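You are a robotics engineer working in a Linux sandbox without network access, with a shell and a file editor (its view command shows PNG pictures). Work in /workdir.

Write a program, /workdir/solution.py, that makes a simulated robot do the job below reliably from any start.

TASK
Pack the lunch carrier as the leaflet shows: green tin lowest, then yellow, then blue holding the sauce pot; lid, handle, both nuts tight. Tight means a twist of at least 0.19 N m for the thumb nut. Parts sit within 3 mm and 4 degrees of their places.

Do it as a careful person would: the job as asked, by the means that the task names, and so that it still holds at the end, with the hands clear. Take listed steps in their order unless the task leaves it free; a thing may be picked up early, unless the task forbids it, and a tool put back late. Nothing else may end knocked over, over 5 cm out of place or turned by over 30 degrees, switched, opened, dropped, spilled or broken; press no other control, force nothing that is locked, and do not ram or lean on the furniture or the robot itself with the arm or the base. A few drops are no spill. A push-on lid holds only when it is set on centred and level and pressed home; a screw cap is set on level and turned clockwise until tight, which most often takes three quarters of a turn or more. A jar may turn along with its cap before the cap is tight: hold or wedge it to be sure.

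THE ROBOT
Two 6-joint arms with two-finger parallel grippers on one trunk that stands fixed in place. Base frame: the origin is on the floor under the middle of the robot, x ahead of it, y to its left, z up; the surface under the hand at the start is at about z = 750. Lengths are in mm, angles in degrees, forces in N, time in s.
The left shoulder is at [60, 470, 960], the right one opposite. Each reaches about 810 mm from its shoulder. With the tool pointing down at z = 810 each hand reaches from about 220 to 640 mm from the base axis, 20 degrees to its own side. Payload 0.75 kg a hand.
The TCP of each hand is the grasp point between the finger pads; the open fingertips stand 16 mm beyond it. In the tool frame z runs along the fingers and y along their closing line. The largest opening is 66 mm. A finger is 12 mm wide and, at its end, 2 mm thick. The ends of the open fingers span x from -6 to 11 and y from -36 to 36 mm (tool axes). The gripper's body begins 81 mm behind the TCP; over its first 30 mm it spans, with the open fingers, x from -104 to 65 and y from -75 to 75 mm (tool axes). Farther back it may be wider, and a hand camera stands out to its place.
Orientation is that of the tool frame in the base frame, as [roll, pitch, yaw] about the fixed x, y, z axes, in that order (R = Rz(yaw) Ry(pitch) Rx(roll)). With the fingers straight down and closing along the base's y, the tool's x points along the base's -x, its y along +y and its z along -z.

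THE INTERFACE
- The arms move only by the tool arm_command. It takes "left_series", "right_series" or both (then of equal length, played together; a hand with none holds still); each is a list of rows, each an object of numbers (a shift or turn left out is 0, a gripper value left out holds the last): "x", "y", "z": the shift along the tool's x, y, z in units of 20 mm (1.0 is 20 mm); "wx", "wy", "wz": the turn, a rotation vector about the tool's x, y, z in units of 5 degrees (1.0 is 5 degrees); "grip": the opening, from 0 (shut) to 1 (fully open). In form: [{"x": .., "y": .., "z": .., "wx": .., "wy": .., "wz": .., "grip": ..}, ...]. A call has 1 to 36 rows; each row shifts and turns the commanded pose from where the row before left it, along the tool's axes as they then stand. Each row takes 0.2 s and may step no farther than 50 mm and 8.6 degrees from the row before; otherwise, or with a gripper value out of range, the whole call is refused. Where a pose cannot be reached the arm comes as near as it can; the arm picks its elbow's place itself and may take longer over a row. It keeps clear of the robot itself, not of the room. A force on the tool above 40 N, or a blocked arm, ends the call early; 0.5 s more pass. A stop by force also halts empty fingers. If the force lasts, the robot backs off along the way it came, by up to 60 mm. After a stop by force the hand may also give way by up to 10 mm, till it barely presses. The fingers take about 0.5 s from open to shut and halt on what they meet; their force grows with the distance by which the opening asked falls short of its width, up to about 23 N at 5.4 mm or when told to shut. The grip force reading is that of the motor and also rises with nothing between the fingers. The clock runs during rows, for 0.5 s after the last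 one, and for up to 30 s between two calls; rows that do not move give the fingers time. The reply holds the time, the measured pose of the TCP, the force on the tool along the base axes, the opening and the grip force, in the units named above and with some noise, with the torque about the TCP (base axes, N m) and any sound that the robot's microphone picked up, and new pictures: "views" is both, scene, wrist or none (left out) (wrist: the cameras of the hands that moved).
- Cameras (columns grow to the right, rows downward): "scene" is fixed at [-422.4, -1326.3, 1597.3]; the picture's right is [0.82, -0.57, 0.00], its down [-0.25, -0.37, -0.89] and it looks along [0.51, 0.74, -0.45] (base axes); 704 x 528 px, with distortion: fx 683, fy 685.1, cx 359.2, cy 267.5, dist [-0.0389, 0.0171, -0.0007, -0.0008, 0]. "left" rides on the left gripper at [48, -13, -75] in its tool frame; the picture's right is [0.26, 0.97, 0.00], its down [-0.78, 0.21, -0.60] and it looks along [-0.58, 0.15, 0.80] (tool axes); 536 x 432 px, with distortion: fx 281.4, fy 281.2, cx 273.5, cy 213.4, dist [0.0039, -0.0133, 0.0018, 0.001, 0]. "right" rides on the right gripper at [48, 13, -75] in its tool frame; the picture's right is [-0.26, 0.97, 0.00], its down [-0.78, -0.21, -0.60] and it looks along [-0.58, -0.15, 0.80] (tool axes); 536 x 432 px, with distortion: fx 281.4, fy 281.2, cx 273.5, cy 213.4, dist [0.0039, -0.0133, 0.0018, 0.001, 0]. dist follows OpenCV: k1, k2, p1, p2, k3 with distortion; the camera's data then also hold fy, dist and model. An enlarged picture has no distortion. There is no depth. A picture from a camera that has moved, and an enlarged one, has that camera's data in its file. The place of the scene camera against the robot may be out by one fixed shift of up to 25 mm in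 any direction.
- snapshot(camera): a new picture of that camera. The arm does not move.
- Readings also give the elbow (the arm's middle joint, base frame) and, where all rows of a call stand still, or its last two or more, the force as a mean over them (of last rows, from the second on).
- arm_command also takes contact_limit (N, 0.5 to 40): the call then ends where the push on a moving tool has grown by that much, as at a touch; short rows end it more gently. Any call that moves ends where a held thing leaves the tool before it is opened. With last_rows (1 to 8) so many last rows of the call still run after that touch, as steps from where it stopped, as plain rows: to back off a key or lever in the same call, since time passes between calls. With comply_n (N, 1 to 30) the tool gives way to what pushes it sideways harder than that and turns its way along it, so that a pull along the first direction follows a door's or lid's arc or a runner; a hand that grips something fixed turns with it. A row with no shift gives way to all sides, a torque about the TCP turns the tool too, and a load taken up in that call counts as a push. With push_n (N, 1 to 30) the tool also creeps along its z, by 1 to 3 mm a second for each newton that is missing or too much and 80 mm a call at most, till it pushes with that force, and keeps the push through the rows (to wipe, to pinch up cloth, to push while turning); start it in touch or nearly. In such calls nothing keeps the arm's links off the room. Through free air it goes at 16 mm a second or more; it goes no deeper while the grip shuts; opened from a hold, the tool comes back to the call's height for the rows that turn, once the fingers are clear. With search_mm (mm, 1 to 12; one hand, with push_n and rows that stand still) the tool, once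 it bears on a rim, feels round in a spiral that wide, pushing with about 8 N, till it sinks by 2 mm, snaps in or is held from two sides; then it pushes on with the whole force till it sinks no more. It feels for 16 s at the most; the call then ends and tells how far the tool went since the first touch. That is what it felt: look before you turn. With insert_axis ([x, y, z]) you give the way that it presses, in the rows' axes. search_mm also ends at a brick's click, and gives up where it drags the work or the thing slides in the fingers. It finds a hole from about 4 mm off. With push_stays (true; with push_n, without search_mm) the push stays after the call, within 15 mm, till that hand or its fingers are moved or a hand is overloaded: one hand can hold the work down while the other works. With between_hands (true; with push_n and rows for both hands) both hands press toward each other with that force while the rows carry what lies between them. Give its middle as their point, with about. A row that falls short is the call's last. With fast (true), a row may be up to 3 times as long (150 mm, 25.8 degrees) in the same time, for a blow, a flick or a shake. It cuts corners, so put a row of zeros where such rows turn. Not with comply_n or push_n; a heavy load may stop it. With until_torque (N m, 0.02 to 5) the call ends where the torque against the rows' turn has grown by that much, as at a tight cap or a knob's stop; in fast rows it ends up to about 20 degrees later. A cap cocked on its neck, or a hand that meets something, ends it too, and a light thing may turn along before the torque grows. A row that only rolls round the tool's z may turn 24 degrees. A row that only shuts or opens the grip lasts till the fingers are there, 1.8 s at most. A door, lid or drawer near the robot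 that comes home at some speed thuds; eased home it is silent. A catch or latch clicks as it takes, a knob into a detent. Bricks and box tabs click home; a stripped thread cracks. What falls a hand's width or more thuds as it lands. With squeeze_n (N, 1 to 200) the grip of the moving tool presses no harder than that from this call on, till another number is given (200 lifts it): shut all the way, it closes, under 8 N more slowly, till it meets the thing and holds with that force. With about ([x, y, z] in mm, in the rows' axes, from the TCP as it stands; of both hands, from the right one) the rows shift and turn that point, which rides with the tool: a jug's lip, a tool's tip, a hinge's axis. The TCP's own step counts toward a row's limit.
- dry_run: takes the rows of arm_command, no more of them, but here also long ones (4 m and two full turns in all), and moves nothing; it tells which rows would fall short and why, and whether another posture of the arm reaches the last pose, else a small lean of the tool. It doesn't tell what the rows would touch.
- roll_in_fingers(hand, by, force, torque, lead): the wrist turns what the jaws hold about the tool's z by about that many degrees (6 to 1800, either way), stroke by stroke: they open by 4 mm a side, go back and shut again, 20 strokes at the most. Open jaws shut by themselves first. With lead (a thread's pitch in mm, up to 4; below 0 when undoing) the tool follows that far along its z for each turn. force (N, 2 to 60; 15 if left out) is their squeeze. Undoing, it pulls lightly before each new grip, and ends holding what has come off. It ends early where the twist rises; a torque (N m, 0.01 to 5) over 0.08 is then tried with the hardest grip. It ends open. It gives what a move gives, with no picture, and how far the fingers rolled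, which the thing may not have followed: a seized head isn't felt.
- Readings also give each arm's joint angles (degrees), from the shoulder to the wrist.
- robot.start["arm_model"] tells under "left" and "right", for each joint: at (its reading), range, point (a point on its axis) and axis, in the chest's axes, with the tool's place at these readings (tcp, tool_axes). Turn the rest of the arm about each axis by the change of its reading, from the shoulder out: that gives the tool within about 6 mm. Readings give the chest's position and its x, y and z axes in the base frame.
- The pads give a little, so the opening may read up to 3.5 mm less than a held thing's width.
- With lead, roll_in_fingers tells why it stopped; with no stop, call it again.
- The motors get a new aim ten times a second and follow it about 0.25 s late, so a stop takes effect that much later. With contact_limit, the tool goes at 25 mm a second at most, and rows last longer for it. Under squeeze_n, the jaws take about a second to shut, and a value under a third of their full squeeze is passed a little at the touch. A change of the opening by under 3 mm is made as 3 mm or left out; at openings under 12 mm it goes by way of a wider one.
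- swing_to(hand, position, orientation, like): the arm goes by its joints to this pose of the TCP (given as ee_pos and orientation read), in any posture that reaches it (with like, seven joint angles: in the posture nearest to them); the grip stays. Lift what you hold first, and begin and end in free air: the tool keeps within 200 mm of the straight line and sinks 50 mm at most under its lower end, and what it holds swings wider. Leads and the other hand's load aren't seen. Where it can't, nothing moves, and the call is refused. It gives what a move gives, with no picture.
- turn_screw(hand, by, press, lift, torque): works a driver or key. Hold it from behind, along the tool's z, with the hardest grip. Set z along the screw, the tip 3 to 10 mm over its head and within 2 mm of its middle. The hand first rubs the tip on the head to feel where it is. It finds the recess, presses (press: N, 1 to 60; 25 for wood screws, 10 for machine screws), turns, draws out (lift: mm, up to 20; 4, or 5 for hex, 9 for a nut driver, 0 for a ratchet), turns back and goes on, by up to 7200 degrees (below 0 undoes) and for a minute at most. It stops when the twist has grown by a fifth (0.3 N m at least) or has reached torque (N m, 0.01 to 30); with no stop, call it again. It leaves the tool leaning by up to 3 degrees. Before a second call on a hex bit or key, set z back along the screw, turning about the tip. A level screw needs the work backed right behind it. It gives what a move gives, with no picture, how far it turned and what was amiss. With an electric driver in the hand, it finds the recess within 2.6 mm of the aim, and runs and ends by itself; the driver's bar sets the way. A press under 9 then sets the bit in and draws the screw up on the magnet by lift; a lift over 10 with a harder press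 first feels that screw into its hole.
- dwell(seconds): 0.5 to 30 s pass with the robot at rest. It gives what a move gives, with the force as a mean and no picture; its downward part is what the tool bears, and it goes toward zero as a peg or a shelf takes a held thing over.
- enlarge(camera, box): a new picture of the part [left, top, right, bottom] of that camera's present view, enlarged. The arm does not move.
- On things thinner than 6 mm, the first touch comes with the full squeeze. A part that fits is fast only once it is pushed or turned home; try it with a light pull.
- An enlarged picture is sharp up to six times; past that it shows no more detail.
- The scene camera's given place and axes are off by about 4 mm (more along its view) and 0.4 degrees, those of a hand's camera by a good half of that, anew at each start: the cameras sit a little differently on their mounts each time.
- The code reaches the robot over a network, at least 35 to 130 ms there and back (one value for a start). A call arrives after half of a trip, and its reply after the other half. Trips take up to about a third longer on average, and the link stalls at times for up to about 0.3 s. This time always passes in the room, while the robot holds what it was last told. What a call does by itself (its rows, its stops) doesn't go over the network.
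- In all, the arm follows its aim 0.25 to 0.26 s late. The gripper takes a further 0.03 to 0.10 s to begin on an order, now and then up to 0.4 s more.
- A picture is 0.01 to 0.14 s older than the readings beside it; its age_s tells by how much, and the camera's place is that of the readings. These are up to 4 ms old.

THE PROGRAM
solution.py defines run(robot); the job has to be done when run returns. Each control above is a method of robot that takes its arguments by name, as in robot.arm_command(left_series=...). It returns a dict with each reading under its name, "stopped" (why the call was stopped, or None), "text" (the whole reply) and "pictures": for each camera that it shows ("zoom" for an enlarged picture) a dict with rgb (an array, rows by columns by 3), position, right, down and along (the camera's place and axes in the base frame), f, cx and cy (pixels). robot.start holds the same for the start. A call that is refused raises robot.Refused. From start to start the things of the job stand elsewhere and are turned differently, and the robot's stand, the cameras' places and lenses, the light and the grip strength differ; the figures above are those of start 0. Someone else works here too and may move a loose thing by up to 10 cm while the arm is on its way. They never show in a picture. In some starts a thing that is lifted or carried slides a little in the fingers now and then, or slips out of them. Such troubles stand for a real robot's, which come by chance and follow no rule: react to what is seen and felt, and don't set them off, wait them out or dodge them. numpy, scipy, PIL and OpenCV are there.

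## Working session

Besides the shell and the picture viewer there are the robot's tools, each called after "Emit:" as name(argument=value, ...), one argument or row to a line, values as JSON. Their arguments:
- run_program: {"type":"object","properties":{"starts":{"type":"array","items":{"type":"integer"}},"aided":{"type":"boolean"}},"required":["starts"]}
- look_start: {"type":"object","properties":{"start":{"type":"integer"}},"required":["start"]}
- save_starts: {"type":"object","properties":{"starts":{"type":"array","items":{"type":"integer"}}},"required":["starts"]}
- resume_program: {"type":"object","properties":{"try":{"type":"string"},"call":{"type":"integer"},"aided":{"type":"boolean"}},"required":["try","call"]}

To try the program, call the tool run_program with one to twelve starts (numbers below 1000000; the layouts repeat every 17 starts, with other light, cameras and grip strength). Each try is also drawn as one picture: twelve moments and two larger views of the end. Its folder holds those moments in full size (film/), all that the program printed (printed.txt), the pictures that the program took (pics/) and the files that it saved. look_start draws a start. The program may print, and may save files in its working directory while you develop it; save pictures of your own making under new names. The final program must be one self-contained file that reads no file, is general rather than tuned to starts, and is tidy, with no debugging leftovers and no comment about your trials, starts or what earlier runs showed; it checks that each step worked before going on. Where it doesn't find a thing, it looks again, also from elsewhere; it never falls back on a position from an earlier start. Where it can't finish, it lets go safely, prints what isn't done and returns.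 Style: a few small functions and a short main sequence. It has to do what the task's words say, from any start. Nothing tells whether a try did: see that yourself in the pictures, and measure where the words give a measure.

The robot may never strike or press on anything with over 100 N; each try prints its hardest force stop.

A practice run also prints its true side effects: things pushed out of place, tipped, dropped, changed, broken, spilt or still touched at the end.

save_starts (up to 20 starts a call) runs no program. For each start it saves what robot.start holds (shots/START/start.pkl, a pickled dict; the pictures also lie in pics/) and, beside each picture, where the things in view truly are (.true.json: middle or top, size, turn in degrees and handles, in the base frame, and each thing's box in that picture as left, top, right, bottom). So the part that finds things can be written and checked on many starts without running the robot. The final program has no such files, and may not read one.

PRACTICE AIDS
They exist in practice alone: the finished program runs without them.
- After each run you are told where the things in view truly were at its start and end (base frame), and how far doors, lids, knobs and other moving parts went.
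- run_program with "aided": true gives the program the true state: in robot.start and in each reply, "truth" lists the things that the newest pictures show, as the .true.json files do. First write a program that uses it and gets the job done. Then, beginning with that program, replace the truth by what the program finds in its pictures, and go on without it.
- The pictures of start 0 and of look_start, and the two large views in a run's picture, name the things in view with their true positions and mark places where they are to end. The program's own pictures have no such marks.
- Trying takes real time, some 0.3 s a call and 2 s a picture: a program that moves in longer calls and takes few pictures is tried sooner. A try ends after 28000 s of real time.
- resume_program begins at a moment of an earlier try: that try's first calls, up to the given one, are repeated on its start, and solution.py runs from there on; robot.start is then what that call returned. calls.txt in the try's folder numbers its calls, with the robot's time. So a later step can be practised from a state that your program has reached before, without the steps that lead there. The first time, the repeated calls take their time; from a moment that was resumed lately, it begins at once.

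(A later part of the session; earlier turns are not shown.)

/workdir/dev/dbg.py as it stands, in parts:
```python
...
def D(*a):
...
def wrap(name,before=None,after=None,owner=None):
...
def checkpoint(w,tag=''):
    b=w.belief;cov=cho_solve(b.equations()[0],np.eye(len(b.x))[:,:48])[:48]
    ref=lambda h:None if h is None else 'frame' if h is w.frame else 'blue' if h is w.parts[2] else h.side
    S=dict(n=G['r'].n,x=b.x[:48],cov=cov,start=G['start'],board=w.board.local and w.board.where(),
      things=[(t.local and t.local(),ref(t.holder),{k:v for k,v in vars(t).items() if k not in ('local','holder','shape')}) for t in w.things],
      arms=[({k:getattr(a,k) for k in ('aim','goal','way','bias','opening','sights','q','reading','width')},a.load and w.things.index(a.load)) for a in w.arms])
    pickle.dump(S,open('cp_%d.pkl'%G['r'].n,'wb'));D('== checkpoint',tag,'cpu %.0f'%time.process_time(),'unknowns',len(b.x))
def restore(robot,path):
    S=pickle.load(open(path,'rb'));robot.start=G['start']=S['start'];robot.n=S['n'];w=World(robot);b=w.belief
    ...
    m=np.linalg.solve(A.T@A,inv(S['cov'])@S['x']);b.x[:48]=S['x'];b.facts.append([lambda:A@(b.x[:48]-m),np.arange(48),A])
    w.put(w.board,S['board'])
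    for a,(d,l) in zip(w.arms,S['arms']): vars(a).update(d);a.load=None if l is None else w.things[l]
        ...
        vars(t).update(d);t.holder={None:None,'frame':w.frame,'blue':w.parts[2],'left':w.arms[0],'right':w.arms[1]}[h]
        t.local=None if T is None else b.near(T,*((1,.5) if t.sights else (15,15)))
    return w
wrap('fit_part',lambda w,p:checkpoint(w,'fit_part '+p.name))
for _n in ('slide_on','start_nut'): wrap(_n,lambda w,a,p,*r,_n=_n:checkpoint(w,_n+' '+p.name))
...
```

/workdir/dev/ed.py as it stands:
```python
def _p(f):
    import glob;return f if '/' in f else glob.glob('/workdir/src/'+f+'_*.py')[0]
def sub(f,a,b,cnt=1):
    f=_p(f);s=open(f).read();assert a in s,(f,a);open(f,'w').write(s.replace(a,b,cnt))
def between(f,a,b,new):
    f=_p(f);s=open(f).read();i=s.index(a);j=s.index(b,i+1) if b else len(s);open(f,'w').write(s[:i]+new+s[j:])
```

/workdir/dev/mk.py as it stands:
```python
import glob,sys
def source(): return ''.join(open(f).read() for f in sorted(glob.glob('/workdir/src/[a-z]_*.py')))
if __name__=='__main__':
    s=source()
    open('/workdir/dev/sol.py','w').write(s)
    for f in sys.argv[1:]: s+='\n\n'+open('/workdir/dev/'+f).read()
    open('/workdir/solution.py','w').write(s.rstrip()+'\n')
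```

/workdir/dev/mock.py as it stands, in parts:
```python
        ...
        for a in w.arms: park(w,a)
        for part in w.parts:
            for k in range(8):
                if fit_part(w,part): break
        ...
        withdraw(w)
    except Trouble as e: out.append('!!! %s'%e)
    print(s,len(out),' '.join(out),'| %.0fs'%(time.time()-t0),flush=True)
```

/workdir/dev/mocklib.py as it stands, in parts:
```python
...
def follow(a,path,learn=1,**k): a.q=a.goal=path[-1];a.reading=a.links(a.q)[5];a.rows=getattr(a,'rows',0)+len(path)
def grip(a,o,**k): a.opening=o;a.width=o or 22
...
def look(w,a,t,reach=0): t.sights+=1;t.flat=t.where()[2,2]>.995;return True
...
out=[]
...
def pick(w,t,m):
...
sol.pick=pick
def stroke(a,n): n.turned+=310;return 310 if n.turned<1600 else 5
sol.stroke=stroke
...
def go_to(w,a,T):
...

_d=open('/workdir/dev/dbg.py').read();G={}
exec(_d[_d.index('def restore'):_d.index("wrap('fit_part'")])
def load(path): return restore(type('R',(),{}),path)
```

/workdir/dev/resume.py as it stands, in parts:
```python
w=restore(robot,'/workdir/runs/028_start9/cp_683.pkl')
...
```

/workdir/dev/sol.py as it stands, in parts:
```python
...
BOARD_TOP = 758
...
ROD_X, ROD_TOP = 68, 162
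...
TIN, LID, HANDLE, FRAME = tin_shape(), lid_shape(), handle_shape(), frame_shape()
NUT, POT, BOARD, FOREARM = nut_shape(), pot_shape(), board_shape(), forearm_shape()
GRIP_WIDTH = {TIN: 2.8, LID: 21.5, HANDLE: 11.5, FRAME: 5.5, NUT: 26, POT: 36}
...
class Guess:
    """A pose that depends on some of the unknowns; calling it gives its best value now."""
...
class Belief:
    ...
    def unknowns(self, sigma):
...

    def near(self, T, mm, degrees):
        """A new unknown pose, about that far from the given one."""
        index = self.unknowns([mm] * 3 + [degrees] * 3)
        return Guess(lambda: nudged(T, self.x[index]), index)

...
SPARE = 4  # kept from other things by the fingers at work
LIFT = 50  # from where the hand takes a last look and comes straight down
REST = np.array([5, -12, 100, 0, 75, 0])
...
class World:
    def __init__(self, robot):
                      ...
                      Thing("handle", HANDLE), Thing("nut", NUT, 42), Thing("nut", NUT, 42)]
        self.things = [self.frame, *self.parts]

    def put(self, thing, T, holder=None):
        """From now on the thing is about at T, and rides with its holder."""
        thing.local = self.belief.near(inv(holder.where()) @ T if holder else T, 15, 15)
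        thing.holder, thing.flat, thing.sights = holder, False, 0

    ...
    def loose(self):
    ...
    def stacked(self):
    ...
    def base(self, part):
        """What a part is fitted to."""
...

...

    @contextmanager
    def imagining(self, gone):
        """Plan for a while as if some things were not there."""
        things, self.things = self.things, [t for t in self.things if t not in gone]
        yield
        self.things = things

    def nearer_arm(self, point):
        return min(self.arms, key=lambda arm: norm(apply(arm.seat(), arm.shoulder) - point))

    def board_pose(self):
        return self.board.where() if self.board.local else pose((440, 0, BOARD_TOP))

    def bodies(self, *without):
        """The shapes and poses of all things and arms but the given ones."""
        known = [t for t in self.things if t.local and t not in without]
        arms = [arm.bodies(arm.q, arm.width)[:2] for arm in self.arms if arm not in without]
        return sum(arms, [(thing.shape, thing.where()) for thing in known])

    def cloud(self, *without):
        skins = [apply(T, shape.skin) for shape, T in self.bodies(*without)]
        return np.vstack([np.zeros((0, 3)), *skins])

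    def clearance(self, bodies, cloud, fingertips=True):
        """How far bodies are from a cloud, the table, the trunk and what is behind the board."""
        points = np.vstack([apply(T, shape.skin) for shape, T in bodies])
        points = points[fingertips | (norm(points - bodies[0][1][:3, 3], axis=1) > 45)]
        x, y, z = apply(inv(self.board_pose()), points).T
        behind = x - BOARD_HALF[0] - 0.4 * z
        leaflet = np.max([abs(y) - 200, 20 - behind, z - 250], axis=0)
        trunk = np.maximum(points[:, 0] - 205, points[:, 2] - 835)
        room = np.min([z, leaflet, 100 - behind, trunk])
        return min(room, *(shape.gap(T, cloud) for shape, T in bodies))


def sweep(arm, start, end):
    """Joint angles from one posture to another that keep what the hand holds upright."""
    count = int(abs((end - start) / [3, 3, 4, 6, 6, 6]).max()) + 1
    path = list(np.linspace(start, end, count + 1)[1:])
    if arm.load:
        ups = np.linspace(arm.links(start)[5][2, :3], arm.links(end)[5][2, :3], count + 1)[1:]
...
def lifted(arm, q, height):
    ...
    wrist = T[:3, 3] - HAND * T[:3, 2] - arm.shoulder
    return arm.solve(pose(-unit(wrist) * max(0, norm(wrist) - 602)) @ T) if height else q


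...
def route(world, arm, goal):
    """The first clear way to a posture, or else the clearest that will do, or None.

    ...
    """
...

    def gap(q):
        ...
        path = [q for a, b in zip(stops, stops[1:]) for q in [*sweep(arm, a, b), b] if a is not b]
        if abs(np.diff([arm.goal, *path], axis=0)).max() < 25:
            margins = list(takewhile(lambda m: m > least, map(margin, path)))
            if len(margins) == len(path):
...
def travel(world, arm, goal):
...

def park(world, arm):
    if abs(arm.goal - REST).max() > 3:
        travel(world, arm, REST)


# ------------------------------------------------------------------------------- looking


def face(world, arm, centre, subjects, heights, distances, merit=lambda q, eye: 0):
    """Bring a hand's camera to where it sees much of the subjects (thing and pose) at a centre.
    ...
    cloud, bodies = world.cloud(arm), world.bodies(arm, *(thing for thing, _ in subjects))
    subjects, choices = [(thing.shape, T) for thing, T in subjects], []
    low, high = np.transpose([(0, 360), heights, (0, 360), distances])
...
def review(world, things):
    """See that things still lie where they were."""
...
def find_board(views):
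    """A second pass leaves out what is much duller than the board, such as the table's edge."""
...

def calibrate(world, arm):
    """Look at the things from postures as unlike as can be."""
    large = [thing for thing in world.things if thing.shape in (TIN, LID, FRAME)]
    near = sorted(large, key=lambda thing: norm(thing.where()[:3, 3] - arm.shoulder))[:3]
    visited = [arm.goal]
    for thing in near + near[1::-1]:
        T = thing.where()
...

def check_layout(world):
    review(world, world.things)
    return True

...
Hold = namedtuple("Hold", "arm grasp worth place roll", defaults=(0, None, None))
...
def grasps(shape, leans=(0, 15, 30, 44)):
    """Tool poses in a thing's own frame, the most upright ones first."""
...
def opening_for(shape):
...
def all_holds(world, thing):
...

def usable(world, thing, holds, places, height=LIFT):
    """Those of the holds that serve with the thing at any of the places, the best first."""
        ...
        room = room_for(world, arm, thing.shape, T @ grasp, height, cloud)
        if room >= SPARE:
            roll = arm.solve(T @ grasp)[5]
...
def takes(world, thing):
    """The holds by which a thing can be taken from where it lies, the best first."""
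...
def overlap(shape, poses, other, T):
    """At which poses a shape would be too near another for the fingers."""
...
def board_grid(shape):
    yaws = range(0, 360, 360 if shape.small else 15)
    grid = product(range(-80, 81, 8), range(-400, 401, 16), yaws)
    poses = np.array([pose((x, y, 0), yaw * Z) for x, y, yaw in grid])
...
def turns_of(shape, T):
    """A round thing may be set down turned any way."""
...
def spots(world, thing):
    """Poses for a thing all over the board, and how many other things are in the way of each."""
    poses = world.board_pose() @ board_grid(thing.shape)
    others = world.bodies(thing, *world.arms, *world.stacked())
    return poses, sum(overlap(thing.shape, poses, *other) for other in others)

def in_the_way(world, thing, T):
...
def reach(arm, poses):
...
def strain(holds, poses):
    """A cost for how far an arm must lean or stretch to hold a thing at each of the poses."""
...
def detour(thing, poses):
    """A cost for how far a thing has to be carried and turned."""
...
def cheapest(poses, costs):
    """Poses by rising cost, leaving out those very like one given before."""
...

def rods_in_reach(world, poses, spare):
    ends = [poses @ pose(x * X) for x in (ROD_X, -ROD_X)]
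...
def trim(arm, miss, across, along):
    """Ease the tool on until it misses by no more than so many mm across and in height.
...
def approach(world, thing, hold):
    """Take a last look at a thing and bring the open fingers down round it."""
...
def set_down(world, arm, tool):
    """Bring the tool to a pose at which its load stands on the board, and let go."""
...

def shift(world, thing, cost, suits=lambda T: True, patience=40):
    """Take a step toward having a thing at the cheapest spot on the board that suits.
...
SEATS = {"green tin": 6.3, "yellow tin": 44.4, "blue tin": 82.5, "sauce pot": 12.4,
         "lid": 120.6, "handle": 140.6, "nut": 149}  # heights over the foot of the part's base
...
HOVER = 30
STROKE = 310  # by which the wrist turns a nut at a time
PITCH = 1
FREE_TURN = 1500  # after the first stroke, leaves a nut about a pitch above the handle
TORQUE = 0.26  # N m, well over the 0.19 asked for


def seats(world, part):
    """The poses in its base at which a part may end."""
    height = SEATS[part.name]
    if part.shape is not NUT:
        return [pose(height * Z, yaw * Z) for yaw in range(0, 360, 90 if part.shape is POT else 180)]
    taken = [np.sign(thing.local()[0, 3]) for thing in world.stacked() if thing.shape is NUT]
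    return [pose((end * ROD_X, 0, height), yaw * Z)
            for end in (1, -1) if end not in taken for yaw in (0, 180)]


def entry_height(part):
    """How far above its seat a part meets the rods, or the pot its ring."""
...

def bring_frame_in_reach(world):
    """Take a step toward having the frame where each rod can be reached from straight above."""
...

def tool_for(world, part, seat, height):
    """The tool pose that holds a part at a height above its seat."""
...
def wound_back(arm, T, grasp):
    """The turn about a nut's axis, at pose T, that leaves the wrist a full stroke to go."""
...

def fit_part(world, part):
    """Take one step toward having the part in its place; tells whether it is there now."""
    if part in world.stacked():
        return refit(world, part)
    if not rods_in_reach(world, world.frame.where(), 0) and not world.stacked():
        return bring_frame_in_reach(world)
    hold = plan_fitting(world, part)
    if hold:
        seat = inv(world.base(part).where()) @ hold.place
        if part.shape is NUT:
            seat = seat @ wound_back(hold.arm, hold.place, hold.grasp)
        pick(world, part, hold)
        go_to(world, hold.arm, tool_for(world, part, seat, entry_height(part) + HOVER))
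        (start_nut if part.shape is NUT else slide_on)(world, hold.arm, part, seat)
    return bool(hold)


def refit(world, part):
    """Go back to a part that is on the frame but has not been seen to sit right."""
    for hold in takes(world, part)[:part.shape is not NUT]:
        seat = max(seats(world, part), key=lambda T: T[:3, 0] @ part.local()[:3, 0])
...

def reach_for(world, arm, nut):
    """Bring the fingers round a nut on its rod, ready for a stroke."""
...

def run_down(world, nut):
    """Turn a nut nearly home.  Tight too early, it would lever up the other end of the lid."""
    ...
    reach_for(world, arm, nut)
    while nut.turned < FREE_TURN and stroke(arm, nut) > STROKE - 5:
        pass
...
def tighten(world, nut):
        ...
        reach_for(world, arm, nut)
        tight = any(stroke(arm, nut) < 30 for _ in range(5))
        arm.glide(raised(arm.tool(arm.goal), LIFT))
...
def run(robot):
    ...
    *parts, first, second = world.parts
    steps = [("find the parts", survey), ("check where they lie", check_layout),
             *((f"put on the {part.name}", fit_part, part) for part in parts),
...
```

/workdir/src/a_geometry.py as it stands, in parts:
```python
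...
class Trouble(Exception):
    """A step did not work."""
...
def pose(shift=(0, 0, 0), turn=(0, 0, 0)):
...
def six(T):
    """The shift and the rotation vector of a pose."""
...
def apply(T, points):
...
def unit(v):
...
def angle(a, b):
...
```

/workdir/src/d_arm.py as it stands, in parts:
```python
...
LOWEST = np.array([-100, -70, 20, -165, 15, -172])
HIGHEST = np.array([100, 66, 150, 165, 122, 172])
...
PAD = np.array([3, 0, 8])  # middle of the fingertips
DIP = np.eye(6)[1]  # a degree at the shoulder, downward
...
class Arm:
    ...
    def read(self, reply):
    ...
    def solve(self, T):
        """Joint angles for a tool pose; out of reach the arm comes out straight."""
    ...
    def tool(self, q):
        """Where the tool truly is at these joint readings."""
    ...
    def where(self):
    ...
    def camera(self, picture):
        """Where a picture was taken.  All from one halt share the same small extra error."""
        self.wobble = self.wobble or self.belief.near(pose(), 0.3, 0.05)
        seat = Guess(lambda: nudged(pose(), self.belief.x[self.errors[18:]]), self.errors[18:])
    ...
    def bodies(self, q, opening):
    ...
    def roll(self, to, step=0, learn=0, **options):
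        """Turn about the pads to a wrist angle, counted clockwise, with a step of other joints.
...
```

```bash
cd /workdir && awk '$1+0>=594' runs/032*/dbg.txt | cut -c1-200 | sed 's/  */ /g;s/; the commanded.*//'; cat tmp/mock.txt
```

```text
 685 1437 == checkpoint tighten nut cpu 0 unknowns 108
 688 1446 saw lid r 0.81/108 n 1 [407.5 -31.2 880. ] err [-3.5 0.9 1. ] yaw 0.5 tilt 0.6/0 z [879.0, 900.0]
 689 1446 saw frame r 0.68/114 n 1 flat [409.6 -29.2 758. ] err [-1.4 1.8 0. ] yaw 0.2 tilt 0.0/0 z [758.0, 920.0]
 692 1458 saw lid r 0.73/104 n 2 [408.9 -30.5 879.1] err [-2.1 1.6 0.1] yaw 0.7 tilt 0.3/0 z [879.0, 900.0]
 693 1458 saw frame r 0.63/122 n 1 [408.8 -31.6 765.3] err [-1.2 -0.5 7.3] yaw -0.6 tilt 0.7/0 z [758.0, 920.0]
 694 1467 !! send the right arm stopped: out of reach
 694 1467 Traceback (most recent call last):
 694 1467 == checkpoint END cpu 4 unknowns 138
9 12 frame:r0>(411,-32,-60) GREEN:l30 YELLOW:r0 BLUE:l15 SAUCE:r15 LID:r0 HANDLE:r44 NUT:r0 nut:r30>(331,80,-30) NUT:l0 hold:r45 hold:l59 | 25s
0 10 handle:r0>(529,-215,-60) frame:r15>(417,-7,-90) GREEN:l15 YELLOW:r0 BLUE:l0 SAUCE:l15 LID:r0 HANDLE:r30 NUT:r0 !!! no way to bring the nut to the frame | 22s
1 10 handle:r0>(557,-261,-105) frame:r15>(425,-2,-91) GREEN:l15 YELLOW:r0 BLUE:l15 SAUCE:l15 LID:r0 HANDLE:r30 NUT:r0 !!! no way to bring the nut to the frame | 23s
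2 11 handle:l15>(421,174,-104) frame:l30>(425,-1,-89) GREEN:l15 YELLOW:r0 BLUE:l0 SAUCE:l15 LID:r0 HANDLE:l30 nut:r15>(523,-159,-89) NUT:r0 !!! no way to bring the nut to the frame | 23s
3 6 frame:l0>(361,2,90) GREEN:l0 YELLOW:r0 BLUE:l0 SAUCE:l0 !!! no clear way for the right arm | 15s
4 9 yellow:r0>(554,-300,-120) frame:r15>(482,-188,-90) green:l44>(530,-44,-90) GREEN:r15 YELLOW:r0 blue:l44>(530,-44,-90) BLUE:r15 SAUCE:r30 !!! no way to bring the lid to the frame | 28s
5 7 frame:l0>(411,70,-135) GREEN:l0 YELLOW:r44 BLUE:l0 SAUCE:l0 LID:r15 !!! no way to bring the handle to the frame | 20s
```

```bash
cd /workdir && cat > dev/call.py <<'E'
import pickle,sys,glob
f=open(glob.glob('/workdir/runs/%s*/log.pkl'%sys.argv[1].replace(':','_start'))[0] if ':' not in sys.argv[1] else '/workdir/runs/%s/log.pkl'%sys.argv[1].replace(':','_start'),'rb')
try:
  while 1:
    n,name,kw,r=pickle.load(f)
    if str(n) in sys.argv[2:]: print(n,name,{k:(len(v) if 'series' in k else v) for k,v in kw.items()});print('\n'.join(l for l in r['text'].split('\n') if not l.startswith('chest') and 'elbow:' not in l))
except EOFError: pass
E
python dev/call.py 032 691 694; tail -3 runs/032*/mov.txt; python - <<'E'
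import pickle
s=pickle.load(open('/workdir/shots/0/start.pkl','rb'))
m=s['arm_model']['right'];print([ (j['range']) for j in (m['joints'] if 'joints' in m else m)])
E
```

```text
691 arm_command {'right_series': 9}
time_s: 1458.1
left_ee_pos: [407.3, 442.8, 1083.8]
left_orientation: [-178.9, 17.3, 175.1]
left_contact_force: [2.8, -0.6, -0.4]
left_mean force: [3.15, -0.33, 0.82]
left_torque: [0.03, 0.04, -0.01]
left_grip_width: 35.4
left_gripper_force: 0.1
left_joint angles: [3.6, -13.2, 0.0, 101.5, 1.6, 74.5, -1.7]
right_ee_pos: [463.0, -186.8, 956.3]
right_orientation: [-76.4, -73.8, -19.0]
right_contact_force: [-0.3, 1.1, 2.1]
right_mean force: [1.26, 0.87, 2.16]
right_torque: [-0.19, 0.01, -0.11]
right_grip_width: 66.0
right_gripper_force: 0.1
right_joint angles: [12.5, 32.2, 0.0, 110.5, 107.0, 82.1, 51.1]
right joints allow a turn about the tool's z of: [120.0, -220.0]
694 arm_command {'right_series': 36}
time_s: 1466.7
left_ee_pos: [407.3, 442.9, 1084.1]
left_orientation: [-178.8, 17.4, 175.1]
left_contact_force: [1.9, -0.2, 0.8]
left_torque: [0.01, 0.03, 0.03]
left_grip_width: 35.4
left_gripper_force: 0.0
left_joint angles: [3.6, -13.3, 0.0, 101.6, 1.6, 74.4, -1.7]
right_ee_pos: [278.0, -9.4, 1065.4]
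right_orientation: [-164.1, 20.8, -178.3]
right_contact_force: [-0.6, -4.8, -0.8]
right_torque: [0.17, -0.05, 0.08]
right_grip_width: 66.0
right_gripper_force: 0.0
right_joint angles: [73.9, 49.1, 0.0, 14.5, -29.1, 122.7, 60.5]
right hand out of reach, approached as far as the arm can: row 34 (row 34: joint 5 at its end (1 is at the shoulder); short by 10.0 mm and 3.0 degrees)
right joints allow a turn about the tool's z of: [110.0, -230.0]
686 l 20 goal [  5 -12 100   0  75   0] miss [-1.28 -0.94  1.31  1.53 -0.44 -1.63] bias [ 1.24  0.86 -1.21 -1.52  0.19  1.1 ] way [-1 -1  1  1 -1 -1] tcp [-4.4  3.  -1.8]
687 r 14 goal [ 64.3  -3.7 101.2 -17.2  73.5  -7.9] miss [-0.23  0.79 -0.5   0.72  1.57 -1.43] bias [-0.02 -1.42  1.34  0.11 -1.48 -0.25] way [ 1 -1 -1 -1  1  1] tcp [-1.4 -2.4 -3.8]
691 r 23 goal [ 12.2  33.6 108.9 106.6  84.2  51.1] miss [ 0.37 -1.37  1.68  0.55 -2.23  0.08] bias [-0.39 -0.06 -0.34 -0.43  0.74 -0.34] way [-1  1  1  1  1  1] tcp [-2.1  1.  -1.4]Traceback (most recent call last):
  File "<stdin>", line 3, in <module>
TypeError: string indices must be integers, not 'str'
```

```bash
cd /workdir && python - <<'E'
import pickle
s=pickle.load(open('/workdir/shots/0/start.pkl','rb'))
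m=s['arm_model']['right'];print(m['range'])
E
cat tmp/mock.txt | tail -n +8
```

```text
[[-175.0, 175.0], [-104.0, 70.0], [0.0, 0.0], [2.0, 178.0], [-175.0, 175.0], [-105.0, 126.0], [-175.0, 175.0]]
```

```bash
cd /workdir && pkill -f mock.py; python - <<'E'
import sys,re,glob; sys.path.insert(0,'dev')
from ed import *
sub('f','''    return arm.solve(pose(-unit(wrist) * max(0, norm(wrist) - 602)) @ T) if height else q
''','''    T = pose(-unit(wrist) * max(0, norm(wrist) - 602)) @ T
    return np.clip(arm.solve(T), LOWEST, HIGHEST) if height else q
''')
sub('f','''        if abs(np.diff([arm.goal, *path], axis=0)).max() < 25:
''','''        smooth = abs(np.diff([arm.goal, *path], axis=0)).max() < 25
        if smooth and abs(np.clip(path, LOWEST, HIGHEST) - path).max() < 2:
''')
s=open('dev/mock.py').read()
s=s.replace("""    except Trouble as e: out.append('!!! %s'%e)
""","""    except Trouble as e:
        import traceback
        out.append('!!! %s %s'%(e,[f.name for f in traceback.extract_tb(e.__traceback__)][1:]))
        if 'no way to bring' in str(e):
            tb=e.__traceback__
            while tb.tb_next: tb=tb.tb_next
            g=tb.tb_frame.f_locals['gives'];sm=lambda hs:sorted({h.arm.side[0]+'%d'%angle(h.grasp[:3,2],-Z) for h in hs})
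            out.append('at %s takes %s gives %s'%(six(part.where()).round(),sm(takes(w,part)),sm(g)))
            if os.environ.get('X'): exec(open('/workdir/dev/x.py').read())
""")
open('dev/mock.py','w').write(s)
E
cat > dev/x.py <<'E'
holds=takes(w,part);poses,crowd=spots(w,part)
c=crowd+2*strain(g,poses)+detour(part,poses)+strain(holds,poses)
print((strain(g,poses)<100).sum(),(strain(holds,poses)<100).sum(),(c<100).sum())
for T in islice(cheapest(poses,c),10): print(six(T).round(),len(usable(w,part,g,[T])),len(usable(w,part,holds,turns_of(part.shape,T))),[t.name for t in in_the_way(w,part,T)])
E
python dev/mk.py log.py dbg.py; X=1 python dev/mock.py 0 & X=1 python dev/mock.py 3; wait
```

```text
3 6 frame:l0>(361,2,90) GREEN:l0 YELLOW:r0 BLUE:l0 SAUCE:l0 !!! no clear way for the right arm ['fit_part', 'pick', 'pick', 'park', 'travel'] | 17s
385 730 102
[401. 105. 758.   0.   0.   0.] 0 0 []
[465.  89. 758.   0.   0.   0.] 0 0 []
[449. 105. 758.   0.   0.   0.] 0 0 []
[425. 121. 758.   0.   0.   0.] 0 0 []
[401. 137. 758.   0.   0.   0.] 13 0 []
[481. 105. 758.   0.   0.   0.] 5 0 []
[401.  41. 758.   0.   0.   0.] 0 0 ['frame']
[465. 121. 758.   0.   0.   0.] 12 0 []
[441. 137. 758.   0.   0.   0.] 17 0 []
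[441. 105. 758.   0.   0.   0.] 0 0 []
0 11 handle:r0>(529,-215,-60) frame:r15>(417,-7,-90) GREEN:l15 YELLOW:r0 BLUE:l0 SAUCE:l15 LID:r0 HANDLE:r30 NUT:r0 !!! no way to bring the nut to the frame ['fit_part', 'plan_fitting'] at [ 594. -217.  755.  -16.   37.  -44.] takes ['r15', 'r30', 'r44'] gives ['l0'] | 26s
```

Emit:
resume_program(
  try="028_start9",
  call=683,
  aided=true,
)

```text
start 9: the program ran to its end; ended at 1601 s after 69 calls; force stops 0; side effects: none; picture: runs/033_start9/film.png
truly, at the start (base frame, mm): carrier frame middle [430.0, -64.0, 839.0], turned -90.0 degrees; green food tin middle [435.0, 121.0, 779.0], turned -90.0 degrees; yellow food tin middle [351.0, -249.0, 779.0], turned -90.0 degrees; blue food tin middle [413.0, 310.0, 779.0], turned 33.0 degrees; red sauce pot middle [296.0, 61.0, 769.0], turned 35.0 degrees; carrier lid middle [460.0, -433.0, 768.0], turned 12.0 degrees; carrier handle middle [320.0, -59.0, 781.0], turned -90.0 degrees; thumb nut middle [436.0, -176.0, 765.0], turned -13.0 degrees; thumb nut middle [497.0, -248.0, 765.0], turned -66.0 degrees; long bamboo board middle [395.0, -64.0, 754.0], turned -90.0 degrees; rice crumb middle [562.0, -226.0, 753.0], turned -90.0 degrees; rice crumb middle [590.0, -202.0, 753.0], turned -20.0 degrees; lunch leaflet middle [613.0, -35.0, 874.0], turned -90.0 degrees; rice crumb middle [622.0, -214.0, 753.0], turned -170.0 degrees; dirty spoon middle [730.0, -311.0, 766.0], turned 1.0 degrees; swirl plate middle [710.0, -342.0, 761.0], turned -90.0 degrees
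truly, at the end (base frame, mm): carrier frame middle [415.0, -31.0, 839.0], turned -71.0 degrees; green food tin middle [415.0, -32.0, 787.0], turned -71.0 degrees; yellow food tin middle [415.0, -32.0, 824.0], turned -70.0 degrees; blue food tin middle [416.0, -32.0, 862.0], turned 109.0 degrees; carrier lid middle [415.0, -32.0, 889.0], turned 110.0 degrees; carrier handle middle [415.0, -31.0, 922.0], turned -71.0 degrees; thumb nut middle [392.0, 33.0, 914.0], turned -111.0 degrees; thumb nut middle [437.0, -95.0, 914.0], turned -170.0 degrees; long bamboo board middle [396.0, -63.0, 754.0], turned -90.0 degrees; lunch leaflet middle [613.0, -35.0, 874.0], turned -90.0 degrees; rice crumb middle [562.0, -226.0, 753.0], turned -90.0 degrees; rice crumb middle [590.0, -202.0, 753.0], turned -20.0 degrees; rice crumb middle [622.0, -214.0, 753.0], turned -170.0 degrees; dirty teaspoon middle [763.0, -196.0, 790.0], turned -104.0 degrees; dish rag middle [669.0, 264.0, 753.0], its own corners [[570.0, 370.0, 754.0], [652.0, 122.0, 754.0], [762.0, 159.0, 755.0], [684.0, 404.0, 753.0]], 99% lying open; blue pattern bowl middle [778.0, -165.0, 776.0], turned -90.0 degrees
t arm stopped: stopped in row 10 (right hand): the held thing left the tool; the commanded pose is now the measured one
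```

```bash
cd /workdir && awk '$1+0>=694' runs/033*/dbg.txt | cut -c1-200 | sed 's/  */ /g;s/; the commanded.*//'
```

```text
 699 1473 trimmed in 2 [1.1 0.5 1.4] w 42.1
 702 1480 saw nut l 0.72/78 n 3 [387.6 34.6 908.7] err [-1.4 1.6 1.7] yaw 0.0 tilt 0.3/0 z [907.0, 921.0]
 706 1487 trimmed in 2 [ 0.1 -0.6 -0.6] w 35.4
 708 1496 roll l q6 45 [392.8 34.7 917.2] w 24.6 F [3.7, -5.5, 3.0] Mz -0.06
 710 1503 roll l q6 -155 [393.1 35. 917. ] w 34.5 F [3.7, -6.4, 1.3] Mz -0.02
 711 1503 turn 200 [ 4.3 2.27 10.32] [(ame, [413, -30, 839], -71, 0), (lid, [413, -30, 889], 109, 1), (nut, [391, 34, 913], -106, 0), (nut, [435, -95, 915], 139, 0)]
 713 1506 roll l q6 -130 [392.9 33.2 916.7] w 24.6 F [-0.5, 1.8, 2.2] Mz -0.05
 715 1509 roll l q6 -155 [392.6 33.6 916.7] w 34.5 F [-3.0, 2.6, -2.0] Mz 0.0
 716 1509 turn 25 [ 3.68 0.68 10.17] [(ame, [414, -30, 839], -71, 0), (lid, [414, -30, 889], 109, 1), (nut, [392, 34, 913], -113, 0), (nut, [435, -95, 915], 139, 0)]
 719 1515 TIGHT True
 719 1515 == checkpoint tighten nut cpu 4 unknowns 150
 723 1526 saw lid l 0.75/73 n 1 [408.8 -29.6 878.4] err [-5.1 1.6 -0.6] yaw -0.2 tilt 1.2/1 z [878.0, 900.0]
 724 1526 saw frame l 0.67/169 n 1 flat [409. -29.2 758. ] err [-5. 0.8 -0. ] yaw -0.8 tilt 0.0/0 z [758.0, 920.0]
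 726 1532 !! fit out of sight
 726 1532 no fit LID [409. -30. 879.] 0.77/91
 727 1532 saw frame l 0.70/115 n 2 flat [409.9 -29.6 758. ] err [-4.1 0.4 0. ] yaw -0.8 tilt 0.0/0 z [758.0, 920.0]
 729 1538 saw lid l 0.69/113 n 2 [410.6 -29.4 878.5] err [-3.4 1.7 -0.5] yaw 0.4 tilt 0.7/1 z [878.0, 900.0]
 730 1538 saw frame l 0.60/119 n 3 flat [410.2 -29.4 758. ] err [-3.8 0.6 0. ] yaw -0.9 tilt 0.0/0 z [758.0, 920.0]
 735 1555 trimmed in 0 [ 1. -0.1 -1.5] w 41.4
 739 1564 saw nut r 0.63/90 n 2 [432.9 -94.4 910.1] err [-2.8 0.9 2.1] yaw 0.0 tilt 3.1/0 z [908.0, 922.0]
 741 1568 trimmed in 0 [-0.9 0.8 -0.2] w 34.7
 744 1581 roll r q6 155 [432.1 -99.3 920.5] w 24.6 F [-6.4, -7.1, -4.0] Mz 0.15
 747 1592 roll r q6 -154 [433.7 -97.8 927.6] w 34.5 F [0.3, -0.6, -1.9] Mz -0.01
 748 1592 turn 310 [ 1.31 -0.99 18.3 ] [(ame, [413, -32, 839], -72, 0), (lid, [413, -33, 889], 108, 0), (nut, [392, 32, 913], -115, 0), (nut, [434, -97, 914], -153, 0)]
 750 1597 !! send the right arm stopped: stopped in row 10 (right hand): the held thing left the tool
 752 1600 Traceback (most recent call last):
 752 1600 == checkpoint END cpu 8 unknowns 192
```

```bash
cd /workdir && python dev/call.py 033 707 708 712 713 743 744 750| grep -v 'orient\|joint\|_pos\|time'; awk '$1>=736' runs/033*/mov.txt | sed 's/  */ /g'
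```

```text
707 arm_command {'left_series': 1}
left_contact_force: [1.2, -3.2, 8.3]
left_mean force: [1.9, -2.95, 5.43]
left_torque: [0.19, 0.21, 0.05]
left_grip_width: 24.8
left_gripper_force: 20.7
right_contact_force: [-1.6, -2.0, 2.7]
right_mean force: [-1.23, -2.81, 3.38]
right_torque: [-0.23, 0.18, 0.17]
right_grip_width: 21.9
right_gripper_force: 19.4
708 arm_command {'left_series': 36, 'until_torque': 0.26}
left_contact_force: [3.7, -5.5, 3.0]
left_torque: [0.17, 0.12, -0.06]
left_grip_width: 24.6
left_gripper_force: 19.8
right_contact_force: [-5.6, -2.0, 0.1]
right_torque: [0.08, -0.25, -0.26]
right_grip_width: 21.9
right_gripper_force: 19.7
stopped in row 26 (left hand): the torque grew by the amount asked; the commanded pose is now the measured one
712 arm_command {'left_series': 1}
left_contact_force: [4.1, -7.0, 2.8]
left_mean force: [3.7, -5.84, 2.02]
left_torque: [-0.01, 0.02, -0.03]
left_grip_width: 25.1
left_gripper_force: 19.9
right_contact_force: [-1.2, -0.8, 0.1]
right_mean force: [-1.19, 0.21, -0.14]
right_torque: [-0.17, 0.01, -0.09]
right_grip_width: 21.9
right_gripper_force: 20.0
713 arm_command {'left_series': 36, 'until_torque': 0.26}
left_contact_force: [-0.5, 1.8, 2.2]
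left_torque: [-0.06, 0.06, -0.05]
left_grip_width: 24.6
left_gripper_force: 19.7
right_contact_force: [-0.7, 0.5, 1.0]
right_torque: [-0.17, 0.14, 0.04]
right_grip_width: 21.9
right_gripper_force: 20.2
stopped in row 5 (left hand): the torque grew by the amount asked; the commanded pose is now the measured one
743 arm_command {'right_series': 36, 'until_torque': 0.26}
left_contact_force: [-1.6, 0.6, 2.8]
left_torque: [0.05, -0.2, 0.0]
left_grip_width: 21.9
left_gripper_force: 19.2
right_contact_force: [4.0, 2.6, -0.9]
right_torque: [-0.12, 0.04, 0.15]
right_grip_width: 24.6
right_gripper_force: 20.0
744 arm_command {'right_series': 5, 'until_torque': 0.26}
left_contact_force: [-1.4, 2.9, 3.1]
left_torque: [-0.04, -0.02, -0.11]
left_grip_width: 21.9
left_gripper_force: 20.0
right_contact_force: [-6.4, -7.1, -4.0]
right_torque: [0.11, -0.09, 0.15]
right_grip_width: 24.6
right_gripper_force: 19.6
750 arm_command {'right_series': 36, 'until_torque': 0.26}
left_contact_force: [-0.8, -0.4, -0.4]
left_torque: [-0.15, -0.19, 0.16]
left_grip_width: 21.9
left_gripper_force: 20.0
right_contact_force: [-0.1, -1.1, -0.5]
right_torque: [0.0, 0.0, 0.0]
right_grip_width: 0.0
right_gripper_force: 13.5
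stopped in row 10 (right hand): the held thing left the tool; the commanded pose is now the measured one
738 r 27 goal [ 43.9 35.2 53. 3.6 91.7 -152.8] miss [-0.56 1.84 -1.85 0.43 0.63 -0.14] bias [ 0.3 -1.8 3. -0.35 -2.64 -1.07] way [ 1 1 -1 1 1 -1] tcp [ 5.7 0.6 -7.1]
740 r 6 goal [ 43.8 36.2 57.4 3.7 86.4 -153.2] miss [ 0.17 0.95 0.64 -0.03 -0.74 -0.59] bias [ 0.13 -2.75 2.36 -0.32 -1.9 -0.48] way [ 1 1 1 1 -1 -1] tcp [ -1.2 0.8 -12.1]
741 r 5 goal [ 43.8 36.7 60.2 3.7 83.1 -153.2] miss [ 0.19 0.5 -0.65 -0.15 0.68 0.14] bias [ 0.13 -2.75 2.36 -0.32 -1.9 -0.48] way [ 1 1 1 1 -1 -1] tcp [-0.8 0.8 -1.2]
744 r 39 goal [ 43.8 36.8 60.2 2.9 83.1 155. ] miss [-0.1 -0.04 0.17 -0.23 0.53 -0.12] bias [ 0.13 -2.75 2.36 -0.32 -1.9 -0.48] way [0 1 0 1 1 1] tcp [-0.5 -3. -0.5]
747 r 39 goal [ 43.8 36.8 60.2 3.6 83.1 -155. ] miss [-0.03 -0.59 -0.21 -0.44 0.46 0.65] bias [ 0.17 -2.16 2.57 0.13 -2.36 -1.14] way [ 0 0 0 -1 1 -1] tcp [ 1. -1.6 6.5]
752 l 9 goal [ 42. 24.6 122.4 129.3 34.3 26.6] miss [-0.05 -0.06 -0.56 -0.54 0.02 0.53] bias [-0.16 0.53 -0.03 -0.98 0.18 0.28] way [-1 -1 1 -1 1 1] tcp [ 2. -2.1 3.2]
```

```bash
cd /workdir && python - <<'E'
import sys,re,glob; sys.path.insert(0,'dev')
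from ed import *
sub('c','''    def near(self, T, mm, degrees):
        """A new unknown pose, about that far from the given one."""
        index = self.unknowns([mm] * 3 + [degrees] * 3)
''','''    def near(self, T, doubt):
        """A new unknown pose, about that far from the given one in shift and turn."""
        index = self.unknowns(doubt)
''')
sub('d','self.belief.near(pose(), 0.3, 0.05)','self.belief.near(pose(), np.repeat([0.3, 0.05], 3))')
sub('f','def put(self, thing, T, holder=None):','def put(self, thing, T, holder=None, doubt=(15,) * 6):')
sub('f','else T, 15, 15)','else T, doubt)')
sub('f','''def park(world, arm):
    if abs(arm.goal - REST).max() > 3:
        travel(world, arm, REST)
''','''def park(world, arm):
    """Take an arm out of the way, after the other one if that bars its own way."""
    if abs(arm.goal - REST).max() > 3:
        path = route(world, arm, REST)
        if path:
            return arm.follow(path)
        travel(world, arm.other, REST)
        travel(world, arm, REST)
''')
sub('g','''    subjects, choices =''','''    cloud = np.r_[cloud, cloud[cloud[:, 2] > BOARD_TOP + 200] - 120 * Z]  # a hand may come down
    subjects, choices =''')
between('k','def seats(','def entry_height','''def seats(world, part):
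    """The poses in its base at which a part may end.  The first nut takes the rod on the right."""
    place = SEATS[part.name] * Z
    if part.shape is NUT:
        taken = [nut.local()[0, 3] for nut in world.stacked()[6:] if nut is not part]
        place -= np.copysign(ROD_X, [*taken, world.frame.where()[1, 0]][0]) * X
    return [pose(place, yaw * Z) for yaw in range(0, 360, 60 if part.shape is POT else 180)]


''')
between('k','def bring_frame_in_reach(','def tool_for','''@contextmanager
def foreseeing(world, site, part):
    """Plan for a while as if the frame stood at a site and it were this part's turn."""
    before = [(thing, thing.local, thing.holder) for thing in world.things]
    world.frame.local = Guess(site.copy)
    for earlier in world.parts[:world.parts.index(part)]:
        if earlier in world.loose():
            earlier.local, earlier.holder = Guess(seats(world, earlier)[0].copy), world.base(earlier)
    yield
    for thing, local, holder in before:
        thing.local, thing.holder = local, holder


def fitting(world, part, holds):
    """Those of the holds by which a part can be put in its place, the best first."""
    goals = [world.base(part).where() @ seat for seat in seats(world, part)]
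    upright = [h for h in holds if part.shape is not NUT or angle(h.grasp[:3, 2], -Z) < 1]
    return usable(world, part, upright, goals, entry_height(part) + HOVER)


def direct_holds(world, part):
    """The holds that take a part from where it lies straight to its place."""
    return fitting(world, part, takes(world, part)) if part.flat or not part.shape.small else []


def relay(world, part, site):
    """Take a step toward having a part where a direct hold brings it to the frame at a site."""
    def cost(poses, crowd):
        return crowd + 2 * strain(gives, poses) + 100 * overlap(part.shape, poses, FRAME, site)

    def suits(T):
        with foreseeing(world, site, part):
            return usable(world, part, gives, [T], spare=2 * SPARE)

    with foreseeing(world, site, part):
        gives = fitting(world, part, all_holds(world, part))
    return shift(world, part, cost, suits)


def choose_site(world):
    """Choose where the frame is to stand, so that each rod can be reached from straight above."""
    def cost(poses, crowd):
        farther = np.max([reach(arm, poses) for arm in world.arms], 0)
        return 100 * ~rods_in_reach(world, poses, 6) + crowd + farther / 150

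    review(world, world.things)
    world.site = world.frame.where()
    if rods_in_reach(world, world.site, 0):
        return True
    for hold, _ in moves(world, world.frame, cost):
        world.site = hold.place
        return True
    raise Trouble("no place for the frame within reach")


def prepare(world, part):
    """Move a low part now if the packed frame would later be in the way of getting it."""
    with foreseeing(world, world.site, part):
        ready = direct_holds(world, part) and not overlap(part.shape, part.where(), FRAME, world.site)
    return ready or not relay(world, part, world.site)


def place_frame(world):
    """Take a step toward having the frame at its site; tells whether it is there now."""
    def cost(poses, _):
        off = norm((poses - world.site)[:, :2] * (ROD_X, 0, 0, 1), axis=(1, 2))
        return 100 * ~rods_in_reach(world, poses, 5) + off / 8

    if rods_in_reach(world, world.frame.where(), 0):
        return True
    if not shift(world, world.frame, cost):
        raise Trouble("no place for the frame within reach")
    return False


''')
between('k','def fit_part(','def refit','''def fit_part(world, part):
    """Take one step toward having the part in its place; tells whether it is there now."""
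    if part in world.stacked():
        return refit(world, part)
    if not (world.stacked() or place_frame(world)):
        return False
    for hold in direct_holds(world, part):
        seat = inv(world.base(part).where()) @ hold.place
        if part.shape is NUT:
            seat = seat @ wound_back(hold.arm, hold.place, hold.grasp)
        pick(world, part, hold)
        go_to(world, hold.arm, tool_for(world, part, seat, entry_height(part) + HOVER))
        (start_nut if part.shape is NUT else slide_on)(world, hold.arm, part, seat)
        return True
    if not relay(world, part, world.frame.where()):
        raise Trouble(f"no way to bring the {part.name} to the frame")
    return False


''')
between('j','def shift(',None,'''def shift(world, thing, cost, suits=lambda T: True):
    """Take a step toward having a thing at the cheapest spot on the board that suits.

    That is to move it there, or first to move away what lies there.  False if neither can be done.
    """
    def elsewhere(poses, crowd):
        taken = [(thing.shape, hold.place), (FRAME, world.site)]
        return 100 * (crowd + sum(overlap(blockers[0].shape, poses, *other) for other in taken))

    for hold, blockers in moves(world, thing, cost, suits):
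        if not blockers:
            review(world, [t for t in world.loose() if norm((t.where() - hold.place)[:2, 3]) < 200])
            pick(world, thing, hold)
            set_down(world, hold.arm, hold.place @ hold.grasp)
            return True
        if shift(world, blockers[0], elsewhere):
            return True
    return False


''')
sub('i','def rods_in_reach(','''def moves(world, thing, cost, suits=lambda T: True):
    """Holds that move a thing to spots that suit, cheapest first, each with what lies there."""
    holds = takes(world, thing)
    poses, crowd = spots(world, thing)
    for T in islice(cheapest(poses, cost(poses, crowd) + detour(thing, poses) + strain(holds, poses)), 60):
        blockers, turns = in_the_way(world, thing, T), turns_of(thing.shape, T)
        some = holds[::len(holds) * len(turns) // 500 + 1]
        with world.imagining(blockers):
            found = suits(T) and usable(world, thing, some, turns)
        if found:
            yield found[0], blockers


def rods_in_reach(''')
sub('i','''    others = world.bodies(thing, *world.arms, *world.stacked())
''','''    if thing is not world.frame:
        poses = poses[~overlap(thing.shape, poses, FRAME, world.frame.where())]
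    others = world.bodies(thing, *world.arms, *world.stacked())
''')
sub('i','''    grid = product(range(-80, 81, 8),''','''    grid = product(range(-88, 89, 8),''')
sub('i','places, height=LIFT):','places, height=LIFT, spare=SPARE):')
sub('i','if room >= SPARE:','if room >= spare:')
sub('f','''        self.things = [self.frame, *self.parts]
''','''        self.things, self.site = [self.frame, *self.parts], None
''')
between('h','''

def check_layout''',None,'''

''')
sub('h','''        calibrate(world, arm)
    world.put(world.board, find_board(views))
''','''        calibrate(world, arm)
    world.put(world.board, find_board(views))
    first, second = world.parts[6:]
    if first.where()[1, 3] > second.where()[1, 3]:
        first.__dict__, second.__dict__ = second.__dict__, first.__dict__
''')
sub('l','''("check where they lie", check_layout),''','''("choose a place for the frame", choose_site),
             *((f"lay the {part.name} ready", prepare, part) for part in world.parts[3:]),''')
between('k','def reach_for(','def run_down','''def on_thread(world, nut):
    """Set the guess of a nut's height by how far it has been turned."""
    height = SEATS["nut"] + max(0, THREAD - PITCH * nut.turned / 360)
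    T = world.frame.where() @ pose((*nut.local()[:2, 3], height))
    world.put(nut, T, world.frame, (6, 6, 0.4, 0.7, 0.7, 15))


def reach_for(world, arm, nut):
    """Bring the fingers round a nut on its rod, ready for a stroke."""
    grasp = grasps(NUT)[0]
    on_thread(world, nut)
    approach(world, nut, Hold(arm, wound_back(arm, nut.where(), grasp) @ grasp))


def stroke(world, arm, nut):
    """Turn a nut on by one stroke, or until it is tight, and wind back; tells how far it went."""
    arm.grip(0)
    if abs(arm.width + 1.5 - GRIP_WIDTH[NUT]) > 2.5:
        raise Trouble("the fingers have missed the nut")
    lead = DIP * np.degrees(PITCH * STROKE / 360 / reach(arm, nut.where()))
    arm.roll(STROKE / 2, lead, until_torque=TORQUE)
    turn = arm.sign * arm.goal[5] + STROKE / 2
    nut.turned += turn
    arm.grip(opening_for(NUT))
    arm.roll(-STROKE / 2, learn=0.5)
    on_thread(world, nut)
    look(world, arm, nut)
    trim(arm, lambda q: apply(arm.tool(q) - nut.where() @ grasps(NUT)[0], PAD), 1.3, 1.5)
    return turn


''')
sub('k','stroke(arm, nut) >','stroke(world, arm, nut) >');sub('k','stroke(arm, nut) <','stroke(world, arm, nut) <')
sub('k','FREE_TURN = 1500  # after the first stroke, leaves a nut about a pitch above the handle\n','THREAD = 5.3  # left to go after the stroke that starts a nut\n')
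sub('k','while nut.turned < FREE_TURN and','while PITCH * nut.turned / 360 < THREAD - 1.4 and')
sub('dev/dbg.py','b.near(T,*((1,.5) if t.sights else (15,15)))','b.near(T,np.repeat((1,.5) if t.sights else (15,15),3))')
sub('dev/dbg.py',"S=dict(n=","S=dict(site=w.site,n=")
sub('dev/dbg.py',"w.put(w.board,S['board'])","w.put(w.board,S['board']);w.site=S.get('site')")
sub('dev/dbg.py',"wrap('fit_part',","wrap('choose_site',lambda w:checkpoint(w,'choose_site'),lambda r,w:D('SITE',six(w.site).round()))\nwrap('fit_part',")
sub('dev/mocklib.py',"def stroke(a,n)","def stroke(w,a,n)")
sub('dev/mocklib.py','''"wrap('fit_part'"''','''"wrap('choose_site'"''')
sub('dev/mock.py',"""        for part in w.parts:
""","""        f,g=w.parts[6:]
        if f.where()[1,3]>g.where()[1,3]: f.__dict__,g.__dict__=g.__dict__,f.__dict__
        choose_site(w)
        for part in w.parts[3:]:
            for k in range(8):
                if prepare(w,part): break
            else: raise Trouble('too many')
        for part in w.parts:
""")
sub('dev/mock.py',"g=tb.tb_frame.f_locals['gives']","g=fitting(w,part,all_holds(w,part))")
E
cat > dev/mockall.sh <<'E'
cd /workdir; export OMP_NUM_THREADS=1 OPENBLAS_NUM_THREADS=1
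echo "$@" | tr ' ' '\n' | xargs -P2 -n1 python dev/mock.py 2>&1 | sort -n
E
python dev/mk.py log.py dbg.py; sh dev/mockall.sh $(seq 0 16)
```

```text
0 11 handle:r0>(529,-215,-60) frame:r15>(417,-7,-90) GREEN:l15 YELLOW:r0 BLUE:l0 SAUCE:l15 LID:r0 HANDLE:r30 NUT:r0 !!! no way to bring the nut to the frame ['fit_part'] at [ 594. -217.  755.  -16.   37.  -44.] takes ['r15', 'r30', 'r44'] gives ['l0'] | 32s
1 11 handle:r0>(557,-261,-105) frame:r15>(425,-2,-91) GREEN:l15 YELLOW:r0 BLUE:l15 SAUCE:l15 LID:r0 HANDLE:r30 NUT:r0 !!! no way to bring the nut to the frame ['fit_part'] at [ 380. -116.  758.   68.  -16. -139.] takes ['r15', 'r30', 'r44'] gives ['l0'] | 33s
2 12 handle:l15>(421,174,-104) nut:r15>(556,-222,91) frame:l30>(425,-1,-89) GREEN:l15 YELLOW:r0 BLUE:l0 SAUCE:l15 LID:r0 HANDLE:l30 NUT:r0 !!! no way to bring the nut to the frame ['fit_part'] at [ 562. -133.  758.    0.    0.  -89.] takes ['r15', 'r30', 'r44'] gives ['l0'] | 30s
3 13 handle:l0>(337,354,-104) nut:r15>(257,82,-120) frame:l0>(361,2,90) GREEN:l0 YELLOW:r0 BLUE:l0 SAUCE:l0 LID:r0 HANDLE:l15 NUT:r0 NUT:l0 hold:r45 hold:l44 | 41s
4 11 nut:r15>(594,-316,29) yellow:r0>(514,-444,165) frame:r15>(482,-188,-90) green:l30>(530,-44,-60) GREEN:r15 YELLOW:r0 blue:l44>(530,-44,-90) BLUE:r15 SAUCE:r30 !!! no way to bring the lid to the frame ['fit_part'] at [ 652. -418.  757.   -7.    7.  -89.] takes [] gives ['r0', 'r15', 'r30', 'r44'] | 29s
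5 10 nut:r0>(299,-42,-30) nut:l15>(339,262,-30) frame:l0>(411,70,-135) GREEN:l0 YELLOW:r44 BLUE:l0 SAUCE:l0 LID:r15 !!! no way to bring the handle to the frame ['fit_part'] at [312.  75. 758.   0.   0. -90.] takes [] gives ['l0', 'l15', 'l30', 'l44', 'r30', 'r44'] | 24s
6 4 sauce:r44>(456,-398,150) nut:r0>(584,-334,-120) nut:r30>(568,-382,-90) !!! no place for the frame within reach ['fit_part', 'place_frame'] | 55s
7 15 sauce:l0>(357,221,180) handle:l0>(381,125,74) handle:l0>(437,301,60) nut:r30>(357,125,60) frame:l15>(429,-3,-90) GREEN:l15 YELLOW:r0 BLUE:l15 SAUCE:l15 LID:r0 HANDLE:l30 NUT:r0 NUT:l0 hold:r44 hold:l45 | 38s
8 12 handle:l15>(447,192,-104) nut:r15>(551,-240,150) frame:l30>(431,0,-90) GREEN:l15 YELLOW:r15 BLUE:l15 SAUCE:l15 LID:r0 HANDLE:l30 NUT:r0 !!! no way to bring the nut to the frame ['fit_part'] at [ 565. -135.  758.    0.    0.  -90.] takes ['r15', 'r30', 'r44'] gives ['l0'] | 40s
9 13 nut:r15>(483,-256,-60) nut:r30>(339,96,-120) frame:r0>(411,-32,-60) GREEN:l30 YELLOW:r0 BLUE:l15 SAUCE:r15 LID:r0 HANDLE:r44 NUT:r0 NUT:l0 hold:r45 hold:l59 | 31s
10 10 handle:l0>(360,338,-91) nut:l0>(525,175,-121) nut:l0>(525,175,-121) nut:l0>(525,175,-121) nut:l0>(525,175,-121) nut:l0>(525,175,-121) nut:l0>(525,175,-121) nut:l0>(525,175,-121) nut:l0>(525,175,-121) !!! too many [] | 16s
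11 11 handle:l0>(389,178,-120) frame:l0>(381,34,-104) GREEN:l0 YELLOW:r15 BLUE:l0 SAUCE:l0 LID:r0 HANDLE:l15 NUT:r0 !!! no way to bring the nut to the frame ['fit_part'] at [ 554. -196.  756.   -9.   48.  -21.] takes ['r0', 'r15', 'r30', 'r44'] gives ['l0'] | 46s
12 15 handle:l0>(407,244,-90) nut:r30>(519,-156,-60) nut:l0>(455,180,-30) yellow:r0>(431,-172,-75) frame:l15>(431,4,-90) GREEN:l15 YELLOW:r15 BLUE:l0 SAUCE:l15 LID:r15 HANDLE:l30 NUT:r0 NUT:l0 hold:r45 hold:l44 | 50s
13 5 sauce:l0>(307,190,150) nut:r15>(307,78,150) frame:r0>(411,-34,-60) GREEN:l44 !!! no clear way for the left arm ['fit_part', 'go_to', 'go_to', 'travel'] | 16s
14 11 handle:l0>(444,194,-76) frame:l15>(425,19,-105) GREEN:l0 YELLOW:r15 BLUE:l0 SAUCE:l15 LID:r15 HANDLE:l30 NUT:r0 !!! no way to bring the nut to the frame ['fit_part'] at [ 600. -135.  754.   51.   11.  148.] takes ['r30', 'r44'] gives ['l0'] | 27s
15 14 handle:r0>(493,-276,-60) nut:r0>(469,-340,-30) frame:r0>(413,-100,-75) green:l0>(437,76,-90) GREEN:r30 YELLOW:r0 BLUE:l44 SAUCE:r15 LID:r0 HANDLE:r0 NUT:r0 NUT:r0 hold:l60 hold:l60 | 44s
16 13 sauce:r44>(550,-207,119) frame:r0>(431,-109,-60) handle:l0>(460,178,-151) green:l0>(465,18,179) GREEN:r30 YELLOW:r0 BLUE:l44 SAUCE:r0 LID:r0 HANDLE:l44 NUT:r0 !!! no way to bring the nut to the frame ['fit_part'] at [584.  45. 758.   0.   0.  -5.] takes ['l30', 'l44'] gives ['r0'] | 36s
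```

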